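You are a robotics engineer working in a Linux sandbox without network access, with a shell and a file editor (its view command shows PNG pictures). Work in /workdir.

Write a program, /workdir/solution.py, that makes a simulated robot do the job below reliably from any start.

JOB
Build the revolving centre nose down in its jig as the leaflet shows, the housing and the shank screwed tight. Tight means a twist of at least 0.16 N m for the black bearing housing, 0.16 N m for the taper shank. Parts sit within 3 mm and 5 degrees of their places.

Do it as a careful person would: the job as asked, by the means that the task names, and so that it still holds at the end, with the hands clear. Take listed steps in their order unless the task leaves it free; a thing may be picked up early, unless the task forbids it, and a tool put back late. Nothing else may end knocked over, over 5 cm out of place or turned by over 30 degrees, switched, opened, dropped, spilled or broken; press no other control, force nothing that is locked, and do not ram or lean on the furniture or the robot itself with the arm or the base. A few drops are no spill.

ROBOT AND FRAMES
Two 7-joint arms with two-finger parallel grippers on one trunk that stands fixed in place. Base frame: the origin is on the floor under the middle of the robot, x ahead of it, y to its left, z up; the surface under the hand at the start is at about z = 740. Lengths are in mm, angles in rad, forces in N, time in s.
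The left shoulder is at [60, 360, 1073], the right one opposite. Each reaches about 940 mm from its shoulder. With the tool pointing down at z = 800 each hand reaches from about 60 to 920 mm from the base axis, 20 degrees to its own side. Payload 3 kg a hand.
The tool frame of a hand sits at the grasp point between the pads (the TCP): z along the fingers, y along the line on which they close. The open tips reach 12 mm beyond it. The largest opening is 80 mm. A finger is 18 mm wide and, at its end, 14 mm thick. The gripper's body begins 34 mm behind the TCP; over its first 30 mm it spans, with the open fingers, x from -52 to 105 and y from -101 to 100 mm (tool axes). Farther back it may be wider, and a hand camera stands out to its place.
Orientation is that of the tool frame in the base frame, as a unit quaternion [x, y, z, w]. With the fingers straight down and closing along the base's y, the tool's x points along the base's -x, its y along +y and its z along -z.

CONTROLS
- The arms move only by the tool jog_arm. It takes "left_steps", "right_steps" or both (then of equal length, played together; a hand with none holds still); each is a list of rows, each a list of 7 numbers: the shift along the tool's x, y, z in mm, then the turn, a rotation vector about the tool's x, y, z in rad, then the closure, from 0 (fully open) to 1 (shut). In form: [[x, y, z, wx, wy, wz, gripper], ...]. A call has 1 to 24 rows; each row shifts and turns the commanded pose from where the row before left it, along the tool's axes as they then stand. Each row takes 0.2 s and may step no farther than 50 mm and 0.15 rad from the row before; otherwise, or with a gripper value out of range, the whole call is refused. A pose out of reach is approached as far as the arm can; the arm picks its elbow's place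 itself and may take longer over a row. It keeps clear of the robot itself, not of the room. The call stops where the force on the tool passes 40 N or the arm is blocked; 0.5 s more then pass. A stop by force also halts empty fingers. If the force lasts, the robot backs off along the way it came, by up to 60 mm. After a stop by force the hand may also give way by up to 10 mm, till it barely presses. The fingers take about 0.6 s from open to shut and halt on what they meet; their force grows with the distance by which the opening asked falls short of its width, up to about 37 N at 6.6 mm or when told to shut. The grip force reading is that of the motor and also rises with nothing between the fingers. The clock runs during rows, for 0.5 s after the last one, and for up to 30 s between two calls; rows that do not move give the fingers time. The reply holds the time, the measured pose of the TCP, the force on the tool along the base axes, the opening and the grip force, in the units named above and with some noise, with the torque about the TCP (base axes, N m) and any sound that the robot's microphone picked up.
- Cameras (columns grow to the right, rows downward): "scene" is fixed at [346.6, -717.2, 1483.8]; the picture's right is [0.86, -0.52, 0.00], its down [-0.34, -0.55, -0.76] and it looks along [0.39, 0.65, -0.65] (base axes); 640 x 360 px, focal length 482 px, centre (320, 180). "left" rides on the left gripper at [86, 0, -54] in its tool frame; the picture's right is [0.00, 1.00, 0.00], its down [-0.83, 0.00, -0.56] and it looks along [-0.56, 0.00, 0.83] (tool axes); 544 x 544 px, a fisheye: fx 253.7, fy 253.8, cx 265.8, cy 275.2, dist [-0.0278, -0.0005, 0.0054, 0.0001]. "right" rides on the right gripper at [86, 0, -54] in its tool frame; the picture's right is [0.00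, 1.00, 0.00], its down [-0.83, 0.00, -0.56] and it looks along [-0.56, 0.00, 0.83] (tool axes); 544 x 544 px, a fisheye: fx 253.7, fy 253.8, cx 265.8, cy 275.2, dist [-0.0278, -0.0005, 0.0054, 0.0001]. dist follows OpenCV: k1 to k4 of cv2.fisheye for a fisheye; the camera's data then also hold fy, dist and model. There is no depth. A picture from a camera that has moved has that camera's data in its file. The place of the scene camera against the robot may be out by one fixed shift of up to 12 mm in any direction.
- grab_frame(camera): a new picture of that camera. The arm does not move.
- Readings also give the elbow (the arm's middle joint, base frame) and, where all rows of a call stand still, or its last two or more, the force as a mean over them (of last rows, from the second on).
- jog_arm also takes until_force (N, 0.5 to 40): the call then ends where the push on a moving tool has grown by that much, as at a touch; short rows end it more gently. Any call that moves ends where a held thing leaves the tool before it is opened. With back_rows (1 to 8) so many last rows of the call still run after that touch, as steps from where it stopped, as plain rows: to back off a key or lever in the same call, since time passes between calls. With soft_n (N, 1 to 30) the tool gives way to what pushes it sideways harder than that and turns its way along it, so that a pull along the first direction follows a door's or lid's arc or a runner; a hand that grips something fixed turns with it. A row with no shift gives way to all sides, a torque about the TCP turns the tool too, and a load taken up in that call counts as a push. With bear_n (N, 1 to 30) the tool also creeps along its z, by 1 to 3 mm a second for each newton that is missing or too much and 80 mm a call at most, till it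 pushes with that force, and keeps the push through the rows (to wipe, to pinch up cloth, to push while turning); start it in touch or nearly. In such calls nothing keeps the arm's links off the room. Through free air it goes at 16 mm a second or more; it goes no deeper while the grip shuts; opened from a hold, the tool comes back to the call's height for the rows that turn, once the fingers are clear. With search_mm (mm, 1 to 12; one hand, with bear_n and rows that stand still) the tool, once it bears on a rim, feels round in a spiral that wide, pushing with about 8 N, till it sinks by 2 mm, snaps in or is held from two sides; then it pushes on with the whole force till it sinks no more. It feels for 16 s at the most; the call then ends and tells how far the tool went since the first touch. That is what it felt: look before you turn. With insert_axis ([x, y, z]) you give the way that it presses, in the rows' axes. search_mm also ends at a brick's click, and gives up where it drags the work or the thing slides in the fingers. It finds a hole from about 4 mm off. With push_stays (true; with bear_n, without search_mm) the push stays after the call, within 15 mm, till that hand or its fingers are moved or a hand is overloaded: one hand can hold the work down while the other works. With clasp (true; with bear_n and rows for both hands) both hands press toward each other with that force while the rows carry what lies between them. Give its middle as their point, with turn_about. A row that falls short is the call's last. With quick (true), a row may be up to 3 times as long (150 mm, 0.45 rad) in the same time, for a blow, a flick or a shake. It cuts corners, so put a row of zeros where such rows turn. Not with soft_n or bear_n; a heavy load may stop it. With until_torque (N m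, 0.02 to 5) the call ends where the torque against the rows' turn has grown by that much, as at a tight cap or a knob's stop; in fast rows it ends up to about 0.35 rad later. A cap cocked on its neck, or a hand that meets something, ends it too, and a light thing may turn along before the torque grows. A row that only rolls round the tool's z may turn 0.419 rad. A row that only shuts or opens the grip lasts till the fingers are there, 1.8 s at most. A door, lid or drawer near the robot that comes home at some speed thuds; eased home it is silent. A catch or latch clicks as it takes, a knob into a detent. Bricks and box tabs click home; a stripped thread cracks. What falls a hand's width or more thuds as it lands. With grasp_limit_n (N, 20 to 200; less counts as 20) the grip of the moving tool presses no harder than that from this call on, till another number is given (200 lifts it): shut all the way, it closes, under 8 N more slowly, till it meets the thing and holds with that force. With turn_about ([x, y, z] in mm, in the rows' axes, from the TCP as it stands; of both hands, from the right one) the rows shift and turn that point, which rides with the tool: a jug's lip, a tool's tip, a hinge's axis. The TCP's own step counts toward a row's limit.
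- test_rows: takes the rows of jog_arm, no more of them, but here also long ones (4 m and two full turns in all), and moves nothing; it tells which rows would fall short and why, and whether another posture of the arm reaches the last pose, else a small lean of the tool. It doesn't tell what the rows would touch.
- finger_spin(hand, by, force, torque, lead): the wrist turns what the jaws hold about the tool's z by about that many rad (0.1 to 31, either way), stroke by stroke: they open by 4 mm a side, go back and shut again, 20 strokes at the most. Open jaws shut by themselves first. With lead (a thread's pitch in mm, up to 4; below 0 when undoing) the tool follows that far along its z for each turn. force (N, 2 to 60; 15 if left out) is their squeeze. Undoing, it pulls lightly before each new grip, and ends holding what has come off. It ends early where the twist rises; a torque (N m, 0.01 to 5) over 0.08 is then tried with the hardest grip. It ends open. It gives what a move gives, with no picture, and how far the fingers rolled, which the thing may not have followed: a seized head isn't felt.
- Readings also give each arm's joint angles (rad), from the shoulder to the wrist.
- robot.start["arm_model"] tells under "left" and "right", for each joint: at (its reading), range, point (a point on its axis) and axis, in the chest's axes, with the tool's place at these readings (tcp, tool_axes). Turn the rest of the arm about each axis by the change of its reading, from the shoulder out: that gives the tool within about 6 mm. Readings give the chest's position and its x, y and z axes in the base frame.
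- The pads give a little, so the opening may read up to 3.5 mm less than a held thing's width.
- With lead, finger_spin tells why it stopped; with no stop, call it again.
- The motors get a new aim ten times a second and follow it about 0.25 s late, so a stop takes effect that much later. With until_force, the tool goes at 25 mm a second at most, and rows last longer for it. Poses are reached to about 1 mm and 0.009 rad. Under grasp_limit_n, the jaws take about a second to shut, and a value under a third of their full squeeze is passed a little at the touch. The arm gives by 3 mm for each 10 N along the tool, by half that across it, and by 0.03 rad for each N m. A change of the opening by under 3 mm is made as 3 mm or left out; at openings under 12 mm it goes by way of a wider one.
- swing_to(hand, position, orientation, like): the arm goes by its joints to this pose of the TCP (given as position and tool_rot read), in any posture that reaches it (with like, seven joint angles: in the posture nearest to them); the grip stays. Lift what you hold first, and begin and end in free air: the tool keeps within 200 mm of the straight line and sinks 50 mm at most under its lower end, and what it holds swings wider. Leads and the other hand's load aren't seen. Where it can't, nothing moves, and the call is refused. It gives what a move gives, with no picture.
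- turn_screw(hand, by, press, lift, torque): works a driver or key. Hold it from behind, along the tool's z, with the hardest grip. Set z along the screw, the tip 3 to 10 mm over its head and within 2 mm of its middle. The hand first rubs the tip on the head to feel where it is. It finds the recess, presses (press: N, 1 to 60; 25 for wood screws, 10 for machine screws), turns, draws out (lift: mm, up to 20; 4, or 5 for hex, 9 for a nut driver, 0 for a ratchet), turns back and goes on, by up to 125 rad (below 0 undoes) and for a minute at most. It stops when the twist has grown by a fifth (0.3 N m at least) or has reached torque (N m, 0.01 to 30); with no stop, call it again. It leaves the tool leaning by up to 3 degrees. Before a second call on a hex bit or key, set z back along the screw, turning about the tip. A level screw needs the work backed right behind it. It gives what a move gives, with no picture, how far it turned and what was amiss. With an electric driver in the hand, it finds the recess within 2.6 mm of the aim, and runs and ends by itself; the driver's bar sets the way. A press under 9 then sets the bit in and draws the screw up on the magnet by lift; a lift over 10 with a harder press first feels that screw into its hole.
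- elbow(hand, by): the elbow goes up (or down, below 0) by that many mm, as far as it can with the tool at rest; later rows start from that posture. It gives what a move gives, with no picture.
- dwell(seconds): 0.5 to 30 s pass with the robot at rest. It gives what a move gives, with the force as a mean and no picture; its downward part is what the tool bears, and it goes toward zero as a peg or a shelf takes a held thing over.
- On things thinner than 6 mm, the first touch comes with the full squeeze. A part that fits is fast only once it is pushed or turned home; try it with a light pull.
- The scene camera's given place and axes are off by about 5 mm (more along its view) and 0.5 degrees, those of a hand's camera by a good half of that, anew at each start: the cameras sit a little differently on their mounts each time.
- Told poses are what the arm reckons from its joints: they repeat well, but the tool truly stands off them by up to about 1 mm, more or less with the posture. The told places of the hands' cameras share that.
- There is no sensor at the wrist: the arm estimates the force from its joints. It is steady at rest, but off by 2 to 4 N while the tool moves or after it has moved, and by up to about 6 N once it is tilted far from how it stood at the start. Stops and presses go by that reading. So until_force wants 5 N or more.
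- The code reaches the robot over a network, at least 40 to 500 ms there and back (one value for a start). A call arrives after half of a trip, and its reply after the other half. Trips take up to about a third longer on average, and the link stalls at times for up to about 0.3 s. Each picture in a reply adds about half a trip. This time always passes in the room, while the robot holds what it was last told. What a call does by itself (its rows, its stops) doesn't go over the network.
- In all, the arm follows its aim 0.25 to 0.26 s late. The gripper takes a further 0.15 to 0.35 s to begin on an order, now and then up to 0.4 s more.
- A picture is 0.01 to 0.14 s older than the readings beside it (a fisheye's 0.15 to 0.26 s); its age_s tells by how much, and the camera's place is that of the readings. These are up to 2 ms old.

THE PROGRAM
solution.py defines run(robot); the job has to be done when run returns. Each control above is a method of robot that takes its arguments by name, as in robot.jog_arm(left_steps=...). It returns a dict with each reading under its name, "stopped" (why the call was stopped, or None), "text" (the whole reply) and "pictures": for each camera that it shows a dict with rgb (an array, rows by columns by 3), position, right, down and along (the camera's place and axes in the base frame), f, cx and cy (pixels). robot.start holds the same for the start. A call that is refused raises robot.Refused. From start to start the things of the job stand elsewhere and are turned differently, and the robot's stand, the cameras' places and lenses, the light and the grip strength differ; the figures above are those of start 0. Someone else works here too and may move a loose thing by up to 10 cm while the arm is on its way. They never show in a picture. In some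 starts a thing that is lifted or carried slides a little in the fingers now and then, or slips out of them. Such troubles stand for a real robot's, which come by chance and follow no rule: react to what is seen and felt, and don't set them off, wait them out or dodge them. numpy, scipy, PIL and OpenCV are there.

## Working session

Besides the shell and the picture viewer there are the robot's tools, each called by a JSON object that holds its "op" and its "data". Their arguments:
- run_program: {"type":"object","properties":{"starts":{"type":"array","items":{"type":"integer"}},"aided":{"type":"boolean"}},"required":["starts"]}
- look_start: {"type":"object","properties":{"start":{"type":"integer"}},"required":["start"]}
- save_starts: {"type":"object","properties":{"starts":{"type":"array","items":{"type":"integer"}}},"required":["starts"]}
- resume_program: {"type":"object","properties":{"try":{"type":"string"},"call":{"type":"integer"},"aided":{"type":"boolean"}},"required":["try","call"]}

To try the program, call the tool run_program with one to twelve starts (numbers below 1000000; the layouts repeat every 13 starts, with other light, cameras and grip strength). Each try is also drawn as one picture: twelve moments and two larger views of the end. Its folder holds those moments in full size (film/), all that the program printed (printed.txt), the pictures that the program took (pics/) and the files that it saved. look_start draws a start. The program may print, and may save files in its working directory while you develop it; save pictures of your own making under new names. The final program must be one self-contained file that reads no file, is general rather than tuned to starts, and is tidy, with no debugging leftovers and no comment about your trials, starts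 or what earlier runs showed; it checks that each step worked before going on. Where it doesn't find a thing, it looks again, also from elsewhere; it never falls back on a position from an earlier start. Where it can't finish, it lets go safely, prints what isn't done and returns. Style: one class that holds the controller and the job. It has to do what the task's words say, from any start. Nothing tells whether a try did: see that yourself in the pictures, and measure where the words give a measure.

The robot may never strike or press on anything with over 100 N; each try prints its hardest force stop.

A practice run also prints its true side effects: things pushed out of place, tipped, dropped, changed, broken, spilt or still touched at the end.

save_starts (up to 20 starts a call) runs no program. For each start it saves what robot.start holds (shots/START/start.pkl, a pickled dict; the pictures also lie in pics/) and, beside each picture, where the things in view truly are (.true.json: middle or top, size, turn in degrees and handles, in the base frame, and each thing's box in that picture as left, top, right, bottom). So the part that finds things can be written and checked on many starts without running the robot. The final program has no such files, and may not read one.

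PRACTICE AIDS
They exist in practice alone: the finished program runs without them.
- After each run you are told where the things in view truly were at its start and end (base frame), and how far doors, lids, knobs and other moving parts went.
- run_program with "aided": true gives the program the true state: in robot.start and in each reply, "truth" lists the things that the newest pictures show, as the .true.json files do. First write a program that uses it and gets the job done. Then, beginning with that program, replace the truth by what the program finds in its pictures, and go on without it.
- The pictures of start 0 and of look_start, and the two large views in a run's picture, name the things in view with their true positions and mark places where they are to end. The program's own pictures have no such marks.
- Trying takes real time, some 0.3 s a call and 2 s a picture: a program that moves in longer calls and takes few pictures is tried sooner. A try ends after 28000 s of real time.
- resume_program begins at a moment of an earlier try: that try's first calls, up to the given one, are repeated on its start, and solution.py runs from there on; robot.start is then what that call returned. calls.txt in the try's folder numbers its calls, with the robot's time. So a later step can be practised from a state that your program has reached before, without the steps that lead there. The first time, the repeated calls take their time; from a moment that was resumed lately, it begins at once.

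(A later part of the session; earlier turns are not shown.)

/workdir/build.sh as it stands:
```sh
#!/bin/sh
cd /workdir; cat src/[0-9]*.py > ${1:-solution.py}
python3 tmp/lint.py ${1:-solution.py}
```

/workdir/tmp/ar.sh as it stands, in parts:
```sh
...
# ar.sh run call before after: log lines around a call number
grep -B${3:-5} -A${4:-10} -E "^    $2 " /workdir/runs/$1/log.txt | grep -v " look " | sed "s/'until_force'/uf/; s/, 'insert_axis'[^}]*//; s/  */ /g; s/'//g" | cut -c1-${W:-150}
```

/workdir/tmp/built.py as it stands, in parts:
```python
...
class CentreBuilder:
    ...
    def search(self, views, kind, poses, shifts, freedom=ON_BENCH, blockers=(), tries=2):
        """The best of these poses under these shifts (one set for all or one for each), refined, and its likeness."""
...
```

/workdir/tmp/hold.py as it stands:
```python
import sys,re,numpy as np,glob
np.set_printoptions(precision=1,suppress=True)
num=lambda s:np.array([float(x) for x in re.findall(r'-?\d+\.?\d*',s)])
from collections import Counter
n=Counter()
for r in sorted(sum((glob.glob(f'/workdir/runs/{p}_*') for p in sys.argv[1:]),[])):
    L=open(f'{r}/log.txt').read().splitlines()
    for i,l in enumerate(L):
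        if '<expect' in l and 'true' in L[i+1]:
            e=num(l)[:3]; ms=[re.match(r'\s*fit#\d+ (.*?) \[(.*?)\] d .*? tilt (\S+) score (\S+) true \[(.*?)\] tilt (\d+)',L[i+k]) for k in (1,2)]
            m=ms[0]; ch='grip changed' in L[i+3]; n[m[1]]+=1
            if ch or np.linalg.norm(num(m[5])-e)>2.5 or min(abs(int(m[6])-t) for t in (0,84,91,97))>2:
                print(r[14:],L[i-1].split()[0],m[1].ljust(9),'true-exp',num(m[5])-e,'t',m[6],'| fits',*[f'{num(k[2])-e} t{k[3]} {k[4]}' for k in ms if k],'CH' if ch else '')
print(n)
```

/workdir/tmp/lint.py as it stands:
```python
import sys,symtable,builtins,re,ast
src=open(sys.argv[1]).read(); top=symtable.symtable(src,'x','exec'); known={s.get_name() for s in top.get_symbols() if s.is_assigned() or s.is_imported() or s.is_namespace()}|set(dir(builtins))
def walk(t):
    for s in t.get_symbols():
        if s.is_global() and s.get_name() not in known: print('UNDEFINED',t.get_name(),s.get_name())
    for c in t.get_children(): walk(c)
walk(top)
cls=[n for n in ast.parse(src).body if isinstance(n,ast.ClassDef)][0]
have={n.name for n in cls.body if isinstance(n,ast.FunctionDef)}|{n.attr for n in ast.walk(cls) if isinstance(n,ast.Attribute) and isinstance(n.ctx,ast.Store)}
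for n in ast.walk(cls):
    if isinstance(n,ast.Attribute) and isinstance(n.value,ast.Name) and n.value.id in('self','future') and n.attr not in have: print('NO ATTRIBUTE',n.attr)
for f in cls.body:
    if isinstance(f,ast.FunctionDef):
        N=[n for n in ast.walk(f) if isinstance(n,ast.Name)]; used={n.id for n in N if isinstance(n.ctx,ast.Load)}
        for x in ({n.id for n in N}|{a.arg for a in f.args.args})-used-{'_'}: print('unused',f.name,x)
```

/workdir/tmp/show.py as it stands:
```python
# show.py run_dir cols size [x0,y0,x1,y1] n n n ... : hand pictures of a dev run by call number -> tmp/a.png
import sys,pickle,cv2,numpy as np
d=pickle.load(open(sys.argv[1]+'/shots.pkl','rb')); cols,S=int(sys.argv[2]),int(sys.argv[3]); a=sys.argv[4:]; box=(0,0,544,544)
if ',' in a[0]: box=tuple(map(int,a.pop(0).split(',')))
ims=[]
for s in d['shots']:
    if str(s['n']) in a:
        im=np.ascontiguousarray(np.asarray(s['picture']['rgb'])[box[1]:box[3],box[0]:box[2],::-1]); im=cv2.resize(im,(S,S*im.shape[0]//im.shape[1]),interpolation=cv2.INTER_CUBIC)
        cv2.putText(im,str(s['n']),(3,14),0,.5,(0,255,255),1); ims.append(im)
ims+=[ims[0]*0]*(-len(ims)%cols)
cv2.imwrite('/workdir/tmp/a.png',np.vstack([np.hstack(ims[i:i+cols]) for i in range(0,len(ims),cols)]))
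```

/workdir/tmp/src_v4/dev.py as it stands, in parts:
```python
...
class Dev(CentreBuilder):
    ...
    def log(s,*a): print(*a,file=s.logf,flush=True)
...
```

```bash
cd /workdir; F() { sed "s/'until_force'/uf/; s/, 'insert_axis'[^}]*//; s/  */ /g; s/'//g" | cut -c1-175; }; awk '/^    133 /{f=1} f{print} /^    192 /{exit}' runs/030_start118/log.txt | grep -E "fit#|plan|\{|##|<|STOP|!!" | F; for s in 112 114 115 123; do echo == $s; grep -B2 "!! trouble" runs/030_start$s/log.txt | grep -v '^--' | F; done; grep "limit at 40" runs/030_*/log.txt | F
```

```text
 134 L 10 {uf: 7} t322 [774.7, -109.5, 857.9] 20d F [0.6, 0.0, 0.1] gap 26.9 28.4 STOP row 5: TOUCH 
 135 L 9 {uf: 7} t323 [773.7, -110.0, 855.5] 20d F [-0.4, -0.2, -0.4] gap 26.9 28.0 STOP row 3: TOUCH 
 136 L 2 {bear_n: 9, search_mm: 4} t340 [778.9, -113.0, 848.3] 20d F [1.5, 1.7, 2.3] gap 26.9 28.0 STOP row 2: it sank and bears again, or is held from two sides the left tool
 137 L 7 {uf: 7} t341 [779.7, -113.3, 848.0] 20d F [0.8, -0.5, -0.4] gap 26.9 28.0 STOP row 3: TOUCH 
 < put False
 143 R 13 {uf: 12} t360 [770.5, -111.0, 839.3] 0d F [-0.6, -0.2, 0.0] gap 19.1 0.0 STOP row 13: TOUCH 
 < press -5.2418789026068
 !! trouble the cage is not in its place
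## state146 done=5
 fit#22 cage [ 875.04 -155.36 742.3 ] d [ 0.12 -0.2 0. ] tilt 0.0 score 0.79 true [874.0, -155.0, 742.0] tilt 0 yaw -115.0
 fit#23 cage [ 874.92 -155.42 742.48] d [-0.12 -0.07 0.18] tilt 0.0 score 0.80 true [874.0, -155.0, 742.0] tilt 0 yaw -115.0
 fit#24 cage [ 874.4 -155.64 743.19] d [-0.52 -0.49 0.94] tilt 1.9 score 0.79 true [874.0, -155.0, 742.0] tilt 0 yaw -115.0
 fit#25 cage [ 874.33 -155.69 743.29] d [-0.07 -0.05 0.1 ] tilt 2.1 score 0.79 true [874.0, -155.0, 742.0] tilt 0 yaw -115.0
 fit#26 cage [ 874.34 -155.7 743.22] d [-0.58 -0.55 0.92] tilt 1.6 score 0.79 true [874.0, -155.0, 742.0] tilt 0 yaw -115.0
 plan 0.9s None
 plan 0.9s None
 171 R 8 {uf: 6} t432 [858.0, -118.7, 777.0] 41d F [-2.2, 0.0, 1.3] gap 80.0 0.0 STOP row 8: TOUCH 
 172 R 12 {uf: 15} t435 [857.9, -178.7, 778.3] 41d F [-3.0, 1.9, 6.3] gap 79.4 0.1 
 !! trouble there is no way to take the cage from where it lay
## state175 done=5
 fit#27 cage [ 875.68 -211.92 742.3 ] d [-0.1 3.27 0. ] tilt 0.0 score 0.79 true [875.0, -212.0, 742.0] tilt 0 yaw -114.0
 fit#28 cage [ 875.64 -211.94 742.34] d [-0.04 -0.02 0.04] tilt 0.0 score 0.79 true [875.0, -212.0, 742.0] tilt 0 yaw -114.0
 fit#29 cage [ 875.51 -212.02 742.49] d [-0.26 3.16 0.24] tilt 1.8 score 0.79 true [875.0, -212.0, 742.0] tilt 0 yaw -114.0
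 fit#30 cage [ 875.51 -212.02 742.48] d [-0. 0. -0.01] tilt 1.9 score 0.79 true [875.0, -212.0, 742.0] tilt 0 yaw -114.0
 fit#31 cage [ 875.49 -212.03 742.41] d [-0.28 3.15 -0.07] tilt 1.4 score 0.78 true [875.0, -212.0, 742.0] tilt 0 yaw -114.0
 plan 1.0s right 15>15 w28 cost 1.7 final True
 182 R 10 {uf: 8} t451 [878.9, -211.4, 754.1] 15d F [-0.6, 1.1, 3.0] gap 37.0 0.0 
 fit#32 work [ 769.73 -110.53 794.34] d [0.01 0.39 0. ] tilt 0.0 score 0.58 
 188 R 10 {uf: 7} t462 [772.2, -108.7, 841.0] 15d F [-2.6, -0.3, 2.3] gap 26.9 27.9 STOP row 10: TOUCH 
 < put False
 192 R 13 {uf: 12} t471 [770.2, -110.3, 844.3] 0d F [-1.3, -0.3, 1.3] gap 18.9 0.1 STOP row 13: TOUCH 
== 112
 > put
 54 R 20 t116 [678.8, 12.9, 875.4] 31d F [0.3, 0.6, 0.4] gap 0.0 20.1 STOP row 7: the held thing left the tool 
 !! trouble the spindle has slipped out of the fingers
 334 R 2 t929 [645.3, -218.3, 753.1] 2d F [-0.7, 1.6, -0.4] gap 21.6 24.8 
 335 R 4 t931 [644.9, -218.0, 798.2] 2d F [-1.6, 0.6, -0.8] gap 0.0 19.9 STOP row 4: the held thing left the tool 
 !! trouble the shank did not come up with the hand
== 114
 70 R 2 t154 [632.3, -0.6, 760.2] 39d F [0.2, -0.3, 1.0] gap 14.8 29.0 
 71 R 4 t155 [631.0, -1.3, 805.3] 39d F [0.3, 0.6, -0.2] gap 0.0 20.0 STOP row 4: the held thing left the tool 
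 !! trouble the spindle did not come up with the hand
 328 R 2 t778 [642.1, -320.1, 758.1] 47d F [-0.1, 0.7, 0.7] gap 21.2 28.6 
 329 R 3 t779 [643.9, -319.7, 802.4] 47d F [0.2, 1.1, -0.3] gap 0.0 19.9 STOP row 3: the held thing left the tool 
 !! trouble the shank did not come up with the hand
== 115
 69 L 2 t161 [729.4, 153.6, 755.1] 20d F [-0.1, 1.1, 1.9] gap 33.8 26.0 
 70 L 4 t163 [728.7, 153.5, 799.5] 20d F [0.6, 1.3, 0.0] gap 0.0 18.5 STOP row 4: the held thing left the tool 
 !! trouble the large bearing did not come up with the hand
== 123
 27 R 2 t69 [616.4, 76.1, 758.6] 0d F [1.1, 0.3, -0.6] gap 49.9 28.0 
 28 R 4 t71 [616.9, 76.0, 804.3] 0d F [2.6, -0.1, 0.0] gap 39.1 0.2 STOP row 4: the held thing left the tool 
 !! trouble the nose ring did not come up with the hand
 > put
 277 R 10 t656 [734.4, -306.7, 842.0] 1d F [0.4, -0.6, 0.9] gap 0.0 21.7 STOP row 4: the held thing left the tool 
 !! trouble the shank has slipped out of the fingers
runs/030_start113/log.txt: 52 R 10 {uf: 12} t118 [769.7, -10.4, 809.9] 0d F [-1.2, -0.4, 1.2] gap 25.8 0.0 STOP row 8: the force on the tool passed its limit at 40 N (the read
```

```bash
cd /workdir && python3 - <<'EOF'
import re,glob
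for r in sorted(glob.glob('runs/030_*')):
    out=[]
    for l in open(r+'/log.txt'):
        z=re.search(r' t\d+ \[[^,]*, [^,]*, ([\d.]+)\]',l)
        if 'finger_spin' in l:
            w='T' if 'rose to the torque' in l else 'S'+re.search(r'about ([\d.]+)',l)[1] if 'too hard' in l else '?' if 'STOP' in l else '-'
            out.append(f"spin{float(re.search(r'rolled: ([-.0-9]+)',l)[1]):.0f}{w}")
        elif 'until_torque' in l:
            m=re.search(r'STOP row (\d+)',l); out.append('r'+m[1] if m else 'free')
        elif '< screw' in l: out.append('|')
    print(r[-3:],*out)
EOF
cd tmp; python3 hold.py 030 | cut -c1-170
```

```text
112 spin18- free spin7S0.47 free spin15- r2 r3 | spin18- free spin8S0.30 r3 free spin13S0.34 free spin3S0.33 r3 r3 |
113 spin18- free spin7T r4 r4 | spin18- free spin8S0.29 r11 r6 |
114 spin18- free spin8S0.56 r3 r5 | spin18- free spin14S0.30 r6 r3 |
115 spin18- free spin12- r3 r5 | spin18- free spin7S0.30 r3 r3 |
116 spin18- free spin9- r3 r7 | spin19- free spin6S0.31 r4 r8 |
117 spin18- free spin7T r4 r4 | spin18- free spin7T r4 r4 |
118 spin18- free spin10T r6 r9 | spin18- free spin7S0.31 r5 r4 |
119 spin18- free spin7T r5 r3 | spin18- free spin8T r4 free spin18- r3 r4 |
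120 spin18- free spin7T r5 r3 | spin18- free spin9T r3 r3 |
121 spin18- free spin7T r4 r3 | spin18- free spin8T r3 r7 |
122 spin18- free spin8T r5 r3 | spin18- free spin7T r4 r3 |
123 spin18- free spin7T r4 r3 | spin18- free spin7S0.37 r3 r7 |
030_start113 46 nose ring true-exp [ 0.9  3.5 -0.3] t 0 | fits [-0.5  1.   0.5] t0.4 0.69 [-0.5  0.   1.4] t0.4 0.60 
030_start113 68 spindle   true-exp [0.5 1.3 2.2] t 1 | fits [0.5 1.  1. ] t0.8 0.50 [ 0.2 -1.2  1.1] t2.4 0.55 
030_start114 54 spindle   true-exp [-0.5 -0.2  0.4] t 83 | fits [ 0.5 -1.   0. ] t84.1 0.58 [ 0.2 -0.2 -0.5] t88.7 0.67 CH
030_start118 252 housing   true-exp [ 0.5  0.1 -3.3] t 107 | fits [-0.5  1.   1. ] t83.5 0.48 [ 0.3 -1.2 -1.3] t74.0 0.51 
030_start121 69 spindle   true-exp [ 0.1  0.3 -2.4] t 1 | fits [ 0.5 -1.  -1. ] t0.3 0.24 [-0.1  0.2 -2.2] t0.6 0.45 CH
030_start122 30 nose ring true-exp [1.1 3.5 1.3] t 1 | fits [-0.5  1.   1. ] t0.3 0.65 [-0.5  0.   1.4] t0.5 0.53 
030_start122 52 spindle   true-exp [0.8 2.8 0.9] t 83 | fits [ 0.   0.5 -0. ] t83.7 0.62 [-0.1  0.   0. ] t84.0 0.61 
030_start122 222 housing   true-exp [-0.3 -0.6 -1.4] t 101 | fits [ 0.5 -0.5  1. ] t83.9 0.54 [ 0.3  0.2 -0.9] t80.9 0.60 
030_start122 321 shank     true-exp [1.3 0.7 2.1] t 1 | fits [ 0.5  0.5 -0.5] t0.8 0.71 [ 0.3 -0.2  0.2] t0.7 0.68 
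030_start123 61 nose ring true-exp [0.2 2.9 0.9] t 0 | fits [-0.  1.  0.] t0.4 0.63 [-0.   0.   1.3] t0.4 0.55 
Counter({'shank': 34, 'housing': 32, 'spindle': 15, 'nose ring': 13})
```

```bash
cd /workdir && F() { sed "s/'until_force'/uf/; s/, 'insert_axis'[^}]*//; s/  */ /g; s/'//g" | cut -c1-230; }; awk '/^    12[2-9] /{f=1} f{print} /^    139 /{exit}' runs/030_start118/log.txt | F; grep -h "search_mm" runs/02[57]_*/log.txt runs/030_*/log.txt runs/017*/log.txt runs/020*/log.txt| sed -E "s/.*gap ([0-9.]+) [0-9.]+ +(STOP)?.*touch: /\1 \2 /" | tr '\n' ';'; python3 tmp/show.py runs/030_start118 3 420 166,220,366,420 $(grep -E "^ +1[123][0-9] look" runs/030_start118/log.txt | awk '{print $1}' | tail -4 | sed 2d)
```

```text
 122 L 21 t299 [857.5, 168.9, 810.0] 9d F [0.8, 1.0, 0.8] gap 37.0 0.1 
 123 look left
 124 L 6 t302 [807.8, 118.8, 810.5] 9d F [0.9, 0.9, 0.0] gap 37.0 0.1 
 125 look left
 fit#19 cage [805.02 119.98 762.3 ] d [-1.44 1.17 20. ] tilt 0.0 score 0.79 true [805.0, 120.0, 762.0] tilt 0 yaw -90.0
 fit#20 cage [805.01 119.92 762.06] d [-0. -0.06 -0.24] tilt 0.0 score 0.79 true [805.0, 120.0, 762.0] tilt 0 yaw -90.0
 plan 0.6s left 20>20 w28 cost 1.7 final True
 > pick
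 127 L 22 t308 [806.8, 121.2, 816.7] 20d F [0.6, 1.1, -0.2] gap 37.0 0.1 
 128 L 10 {uf: 8} t311 [806.3, 121.2, 769.9] 20d F [1.8, 0.3, 1.8] gap 37.0 0.1 
 129 L 2 t313 [806.4, 121.4, 770.4] 20d F [0.8, 1.2, 0.5] gap 26.9 27.5 
 130 L 4 t314 [806.0, 121.2, 815.3] 20d F [0.9, 0.4, -1.1] gap 26.9 27.9 
 > put
 131 L 15 t318 [771.6, -112.6, 875.3] 20d F [1.6, 0.7, 1.8] gap 26.9 28.1 
 > lower
 > aim
 132 look left
 fit#21 work [ 771.71 -108.93 794.34] d [1.98 1.99 0. ] tilt 0.0 score 0.55 
 133 L 2 t320 [774.2, -109.2, 865.9] 20d F [0.5, 0.6, 1.1] gap 26.9 28.4 
 134 L 10 {uf: 7} t322 [774.7, -109.5, 857.9] 20d F [0.6, 0.0, 0.1] gap 26.9 28.4 STOP row 5: TOUCH 
 135 L 9 {uf: 7} t323 [773.7, -110.0, 855.5] 20d F [-0.4, -0.2, -0.4] gap 26.9 28.0 STOP row 3: TOUCH 
 136 L 2 {bear_n: 9, search_mm: 4} t340 [778.9, -113.0, 848.3] 20d F [1.5, 1.7, 2.3] gap 26.9 28.0 STOP row 2: it sank and bears again, or is held from two sides the left tool went since the first touch: [5.3, -2.6, -6.0]
 137 L 7 {uf: 7} t341 [779.7, -113.3, 848.0] 20d F [0.8, -0.5, -0.4] gap 26.9 28.0 STOP row 3: TOUCH 
 > let_go
 138 L 2 t343 [779.2, -112.9, 847.8] 20d F [2.4, -0.4, 1.2] gap 36.8 0.1 
 139 L 3 t344 [779.0, -113.3, 892.7] 20d F [0.6, 0.6, -1.1] gap 36.8 0.1 
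27.2 STOP [0.3, 0.4, -22.9];26.2 STOP [-0.5, -1.0, -15.9];26.6  [2.2, 4.4, -3.4];27.0 STOP [-1.5, 0.7, -12.5];26.6 STOP [-0.3, -0.3, -12.1];26.6  [-3.1, 2.6, -4.6];20.1  [-0.3, -0.2, -0.6];26.9 STOP [-0.7, -0.3, -12.0];33.9  [-3.6, 2.0, -6.4];26.7 STOP [-0.6, -0.3, -23.1];27.0 STOP [-0.9, -0.1, -8.8];27.0  [-2.6, 0.9, -7.2];27.2  [-3.2, -3.2, -6.7];27.1  [1.2, -2.8, -0.6];26.4  [-2.0, -0.6, -4.5];22.2 STOP [-0.9, 0.1, -33.2];26.9 STOP [-0.9, 0.4, -11.2];26.9  [-5.8, -0.7, -3.9];22.2 STOP [-0.5, -0.1, -33.1];26.6 STOP [-0.2, 1.1, -22.7];26.6 STOP [-1.0, 0.3, -16.9];27.0 STOP [-0.7, 0.1, -13.9];26.6  [-1.7, 2.3, -6.2];26.9 STOP [-1.2, 0.2, -11.3];27.0 STOP [-0.8, -0.2, -22.9];27.0  [1.4, -2.0, -3.9];39.6  [4.0, -1.8, -5.6];39.6  [3.1, -3.6, -4.7];50.0 STOP [-1.0, -3.6, -4.5];34.3  [-2.1, -2.9, -7.3];22.1 STOP [-0.3, -0.1, -32.9];27.0 STOP [-1.2, 0.1, -24.0];27.0  [4.5, 1.0, -1.4];26.7 STOP [-0.7, 0.4, -12.0];27.0  [-1.5, -3.6, -8.0];20.5  [0.0, 0.1, -1.7];50.0  [-0.7, -10.0, -0.1];27.0  [5.5, 3.2, -4.4];26.8  [4.3, 2.9, -2.2];27.2 STOP [-1.7, 0.2, -13.0];27.2  [-2.2, 1.4, -5.5];49.9 STOP [-0.9, -1.1, 0.0];26.9 STOP [5.3, -2.6, -6.0];27.0  [1.6, 2.4, -4.6];26.3 STOP [-2.1, 0.0, -15.8];26.4  [-2.0, -0.4, -4.9];26.7  [4.4, 1.4, -4.2];49.9 STOP [-0.2, 1.0, -4.6];26.6 STOP [0.2, 0.8, -12.1];27.0 STOP [-0.1, -0.4, -10.8];21.4 STOP [-0.5, -3.6, -9.9];26.8 STOP [-1.0, 0.0, -23.7];27.1 STOP [-3.2, -0.6, -1.0];26.8  [-0.4, -2.3, -0.2];27.1  [-3.3, 0.1, -5.2];21.4 STOP [-2.8, -1.4, -10.7];21.8 STOP [-0.8, 0.1, -33.3];27.0  [-2.9, 2.3, -4.0];27.0  [1.9, 0.5, -6.3];20.2 STOP [-1.4, 1.4, -9.9];49.8  [-0.6, 3.7, 0.0];27.0  [-8.4, 1.7, -0.3];27.2 STOP [-0.8, 0.0, -10.8];26.8  [0.4, 3.9, -3.8];33.8  [-4.0, -3.3, -6.0];27.0 STOP [-3.3, -1.2, 2.0];26.1 STOP [-4.9, 0.6, 2.2];21.2 STOP [-0.6,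 -4.8, -10.1];50.0 STOP [-1.3, -3.1, -5.0];22.4 STOP [-2.5, 0.9, -0.7];26.7 STOP [-2.5, -1.0, 1.5];27.3  [0.9, 2.3, -5.2];21.6 STOP [-1.8, -3.1, -11.0];21.6 STOP [-1.6, -5.0, -11.6];33.8  [-2.9, 3.3, -9.2];26.9 STOP [0.7, 2.1, -24.8];26.8 STOP [-1.0, 0.5, -19.2];27.0 STOP [-1.0, 0.6, -14.3];27.0  [-3.3, 1.3, -5.7];21.4 STOP [-1.0, -2.9, -10.8];49.7 STOP [-0.2, 0.5, -4.0];22.1 STOP [-1.1, -0.7, -33.8];21.3 STOP [-0.1, -0.6, -9.0];34.3  [-0.1, 2.8, -5.1];21.4  [4.8, -0.2, -1.8];21.4  [2.7, -0.5, -2.2];21.8  [3.5, 5.4, -1.6];21.8  [3.7, 3.9, -2.0];22.2  [5.0, -1.6, -2.0];
```

View /workdir/tmp/a.png

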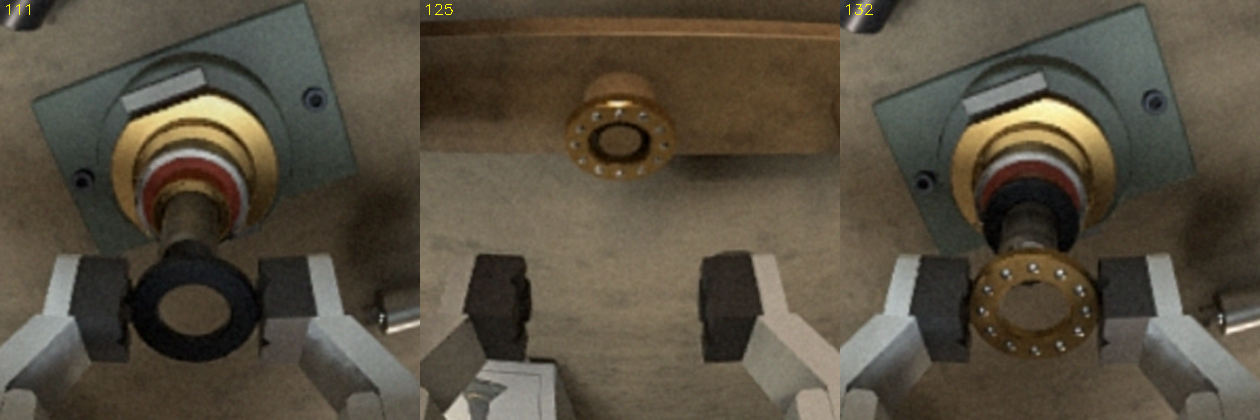

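```bash
cd /workdir && cat > tmp/rings.py <<'EOF'
import re,glob,sys,numpy as np
np.set_printoptions(precision=1,suppress=True)
num=lambda s:np.array([float(x) for x in re.findall(r'-?\d+\.?\d*',s)])
from collections import Counter
C=Counter()
for r in sorted(sum((glob.glob(f'/workdir/runs/{p}_*') for p in sys.argv[1:]),[])):
    T=open(r+'/log.txt').read()
    for sec in T.split('## state')[1:]:
        done=int(re.search(r'done=(\d+)',sec)[1])
        if not 2<=done<=7 or '> lower' not in sec or 'final True' not in sec: continue
        body=sec.split('> lower')[1].split('> let_go')[0]; hand=re.search(r'look (\w)',body)[1]; plan=re.search(r'plan \S+ \w+ (\S+)',sec)[1]
        n=body.count('search_mm'); C[hand,done,min(n,1)]+=1
        if n:
            out=[]
            for l in body.splitlines():
                if 'fit#' in l: out.append('aim'+str(num(l.split(' d ')[1])[:2])+re.search(r'score (\S+)',l)[1])
                elif 'search_mm' in l: out.append(('S' if 'STOP' in l else 's')+str(num(l.split('touch:')[1])))
            P=[num(m) for m in re.findall(r' t\d+ \[(.*?)\]',body)]
            print(r[14:17],r.split('start')[1],hand,done,plan,*out,'end',P[-1]-P[0],'FAIL'*('trouble' in sec))
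for h in 'rl': print(h,[(d,C[h,d,1],C[h,d,0]+C[h,d,1]) for d in range(2,8)])
EOF
python3 tmp/rings.py 025 027 030 | sed 's/  */ /g'
```

```text
025 30 l 4 20>20 aim[0.7 2.3]0.67 S[ 0.3 0.4 -22.9] end [ 0.3 -1.8 -33.6] 
025 30 l 5 20>20 aim[0.7 2.8]0.55 S[ -0.5 -1. -15.9] end [ 0.1 -1.5 -25. ] 
025 30 r 7 25>25 aim[-0.5 -0.7]0.45 s[ 2.2 4.4 -3.4] end [ 1.2 3.7 -15.6] 
025 31 l 5 3>30 aim[0.5 0. ]0.50 S[ -1.5 0.7 -12.5] end [ -2.2 -0.1 -26.3] 
025 31 r 6 15>15 aim[-0.9 0.5]0.80 S[ -0.3 -0.3 -12.1] end [ -0.3 0.4 -22.5] 
025 31 l 7 30>30 aim[ 0.4 -0.2]0.35 s[-3.1 2.6 -4.6] end [ -2.9 1.2 -16.7] 
025 32 r 6 15>15 aim[0.4 1.4]0.79 S[ -0.7 -0.3 -12. ] end [ -1.1 -0.5 -20.7] 
025 33 r 2 30>30 aim[0.5 0.8]0.48 s[-3.6 2. -6.4] end [ -2.7 1.7 -18.4] 
025 33 r 4 15>15 aim[0.2 1.4]0.76 S[ -0.6 -0.3 -23.1] end [ -0.6 -1.1 -33.7] 
025 33 l 6 30>30 aim[-1.4 -1.2]0.60 S[-0.9 -0.1 -8.8] end [ -0.6 0.1 -21.1] 
025 33 r 7 0>0 aim[-0.1 -0.3]0.63 s[-2.6 0.9 -7.2] end [ -0.9 1.3 -19.6] 
027 100 r 7 0>0 aim[ 0.6 -0. ]0.65 s[-3.2 -3.2 -6.7] end [ -2.2 -0.8 -17.5] 
027 103 r 5 20>20 aim[ 0.3 -1.4]0.53 s[ 1.2 -2.8 -0.6] end [ 2.5 -2.3 -13.9] FAIL
027 103 r 7 5>5 aim[-0.4 -0.6]0.66 s[-2. -0.6 -4.5] end [ -0.9 -0.4 -15.2] 
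027 104 r 3 15>15 aim[0.4 0.5]0.67 S[ -0.9 0.1 -33.2] end [ -0.4 0.1 -43. ] 
027 104 l 6 20>20 aim[ 0.4 -1.4]0.77 S[ -0.9 0.4 -11.2] end [ 0.2 1.5 -21. ] 
027 104 l 7 20>20 aim[ 0.4 -1.5]0.52 s[-5.8 -0.7 -3.9] end [ -1.7 -0.1 -16.9] 
027 108 r 3 15>15 aim[-0.1 -0. ]0.67 S[ -0.5 -0.1 -33.1] end [ 0. -0.1 -43.5] 
027 108 l 4 20>20 aim[ 1. -0.6]0.64 S[ -0.2 1.1 -22.7] end [ 0.7 1.4 -31.2] 
027 108 l 5 20>20 aim[ 1. -0.4]0.50 S[ -1. 0.3 -16.9] end [ -0.8 0.4 -27.2] 
027 108 l 6 20>20 aim[ 0.8 -0.7]0.73 S[ -0.7 0.1 -13.9] end [ -1. 0.1 -23.8] 
027 108 r 7 25>25 aim[ 0. -0.1]0.42 s[-1.7 2.3 -6.2] end [ -1.5 1.8 -16.5] 
027 109 l 6 30>30 aim[ 0.3 -0.7]0.69 S[ -1.2 0.2 -11.3] end [ -0.2 -0.5 -21.7] 
027 110 r 4 15>15 aim[0. 0.6]0.78 S[ -0.8 -0.2 -22.9] end [ -0.6 0.7 -33.1] 
027 110 r 7 0>0 aim[-0.4 0.1]0.64 s[ 1.4 -2. -3.9] end [ 1.4 -1.8 -14.7] 
030 112 l 2 0>0 aim[0.7 1.4]0.57 s[-2.1 -2.9 -7.3] end [ -2.1 -3.5 -19.3] 
030 112 l 3 0>0 aim[0.7 1.4]0.58 S[ -0.3 -0.1 -32.9] end [ -0.4 -0.4 -44.5] 
030 112 l 4 0>0 aim[1. 1.]0.62 S[ -1.2 0.1 -24. ] end [ -1.4 -0.1 -32.9] 
030 112 l 5 0>0 aim[0.5 1. ]0.55 s[ 4.5 1. -1.4] end [ 4.1 -0.2 -11.8] 
030 112 l 6 0>0 aim[1. 1.1]0.60 S[ -0.7 0.4 -12. ] end [ -0.5 -0.4 -20.4] 
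030 112 l 7 25>25 aim[0.9 0.3]0.37 s[-1.5 -3.6 -8. ] end [ -0.6 -2.6 -18.3] 
030 114 r 7 0>0 aim[ 0.7 -0.2]0.63 s[ 5.5 3.2 -4.4] end [ 5. 3.9 -15.9] 
030 115 l 5 20>20 aim[-0.5 -1.1]0.57 s[ 4.3 2.9 -2.2] end [ 3.8 2.2 -19.6] 
030 115 l 6 20>20 aim[-0.2 -0.2]0.73 S[ -1.7 0.2 -13. ] end [ -0.6 0.8 -23.5] 
030 115 l 7 30>30 aim[-0.5 -1. ]0.33 s[-2.2 1.4 -5.5] end [ 0.3 1.8 -18. ] 
030 118 l 5 20>20 aim[2. 2.]0.55 S[ 5.3 -2.6 -6. ] end [ 5.5 -4.1 -17.9] FAIL
030 119 l 7 15>15 aim[-1.1 0.1]0.58 s[ 1.6 2.4 -4.6] end [ 1.4 1.8 -15.6] 
030 120 l 5 0>0 aim[0.2 0.5]0.56 S[ -2.1 0. -15.8] end [ -2. -0.2 -27.8] 
030 121 r 7 25>25 aim[ 1.2 -0.3]0.46 s[-2. -0.4 -4.9] end [ -1.3 -0.7 -16.3] 
030 122 l 7 30>30 aim[2.2 1.8]0.32 s[ 4.4 1.4 -4.2] end [ 2.1 -0.2 -17.7] 
r [(2, 1, 21), (3, 2, 16), (4, 2, 7), (5, 1, 5), (6, 2, 6), (7, 8, 15)]
l [(2, 1, 5), (3, 1, 10), (4, 3, 19), (5, 7, 23), (6, 6, 20), (7, 6, 11)]
```

```bash
cd /workdir && cp -r src tmp/src_v5 && ./build.sh && cp solution.py tmp/final_v5.py && wc -l solution.py && awk 'length>120' solution.py | wc -l; grep -nE "truth|pickle|open\(|imwrite|aided|debug|TODO|trial|practice|time\.sleep" solution.py; grep -nE "^class |^def |print\(" solution.py; python3 -c "import solution; print('imports')"; diff tmp/final_v4.py solution.py | grep '^>' 
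```

```text
1555 solution.py
0
105:class CentreBuilder:
487:                cells = self.footprint(thing, 0)
530:    def footprint(self, thing, margin):
542:        a, b = self.footprint(one, 0), self.footprint(other, 0)
580:                free &= ~self.footprint(finding, 6)
606:            free &= ~self.footprint(thing, 10)
977:        taken = np.any([self.footprint(other, 0) for other in self.things if other is not thing], 0)
1536:            print("trouble:", trouble)
1549:            print("not fitted:", ", ".join(ORDER[self.done:]))
1551:            print("the centre is built; the housing and the shank are tight")
1554:def run(robot):
imports
> # How far a long part can slide between the fingers and still be held.
> SLIDE = 32.0
>     def sag(self, kind):
>         """The extra room to leave under a carried part, in case it slides."""
>         return SLIDE - APPROACH if self.length(kind) > 30 else 0.0
> 
>         demands = ((11, self.sag(held.thing.kind) if held else 0, 2.0), (4, 0, 2.0), (1, 0, 3.2))
>         for (margin, sag, twist), retreat in product(demands, (0, 20, 50, 110, 190)):
>                 while self.collides(hand, [self.moved(stop, -by * Z) for by in {0, sag}], gap, margin, load=load):
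>         above = self.frame((drop + self.sag(thing.kind) * bool(host)) * Z)
>                 way_up = [self.moved(place, 4 * Z), self.moved(place, drop * Z), above @ place]
>                 if not self.collides(hand, way_up, width + FINGER_ROOM, 1.0, thing):
>                     yield SimpleNamespace(hand=hand, pick=picks[i], above=way_up[-1], place=place, goal=goals[j],
>                                           width=width, drop=drop, host=host, final=final, cost=totals[h, i, j])
>         reach = min(self.length(kind), SLIDE) / 4
>         slides = self.grid(downs, reach + 1, 0.7) + reach * downs.sum(0)
>         pose, better = self.search([view], kind, swung, slides, freedom)
>                 if self.can_reach(plan.hand, [self.hovering(plan.pick), plan.pick, plan.above, plan.place]):
>     def empty(self, hand):
>         """Whether the fingers have shut on nothing."""
>         return self.gap(hand) < 8
> 
>         self.travel(hand, plan.above)
>         tight = plan.final and thing.kind in THREADS and self.holds(hand) and self.screw(thing.kind, plan)
>     def screw(self, kind, plan):
>         hand, (torque, test) = plan.hand, THREADS[kind]
>             gap, slid = self.gap(hand), (self.tool(hand) - plan.place)[2, 3] - SAFE_HEIGHTS[kind]
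>             self.set_gap(hand, gap, wait=False)
>             if slid > 3:
>                 self.shift(hand, -slid * Z, 4, until_force=10)
>                 if self.empty(hand):
>                     return False
>         tight = self.screw(thing.kind, plan)
>             if held and not self.empty(hand):
>             if held and not self.empty(hand) and self.closure[hand] == 1:
```

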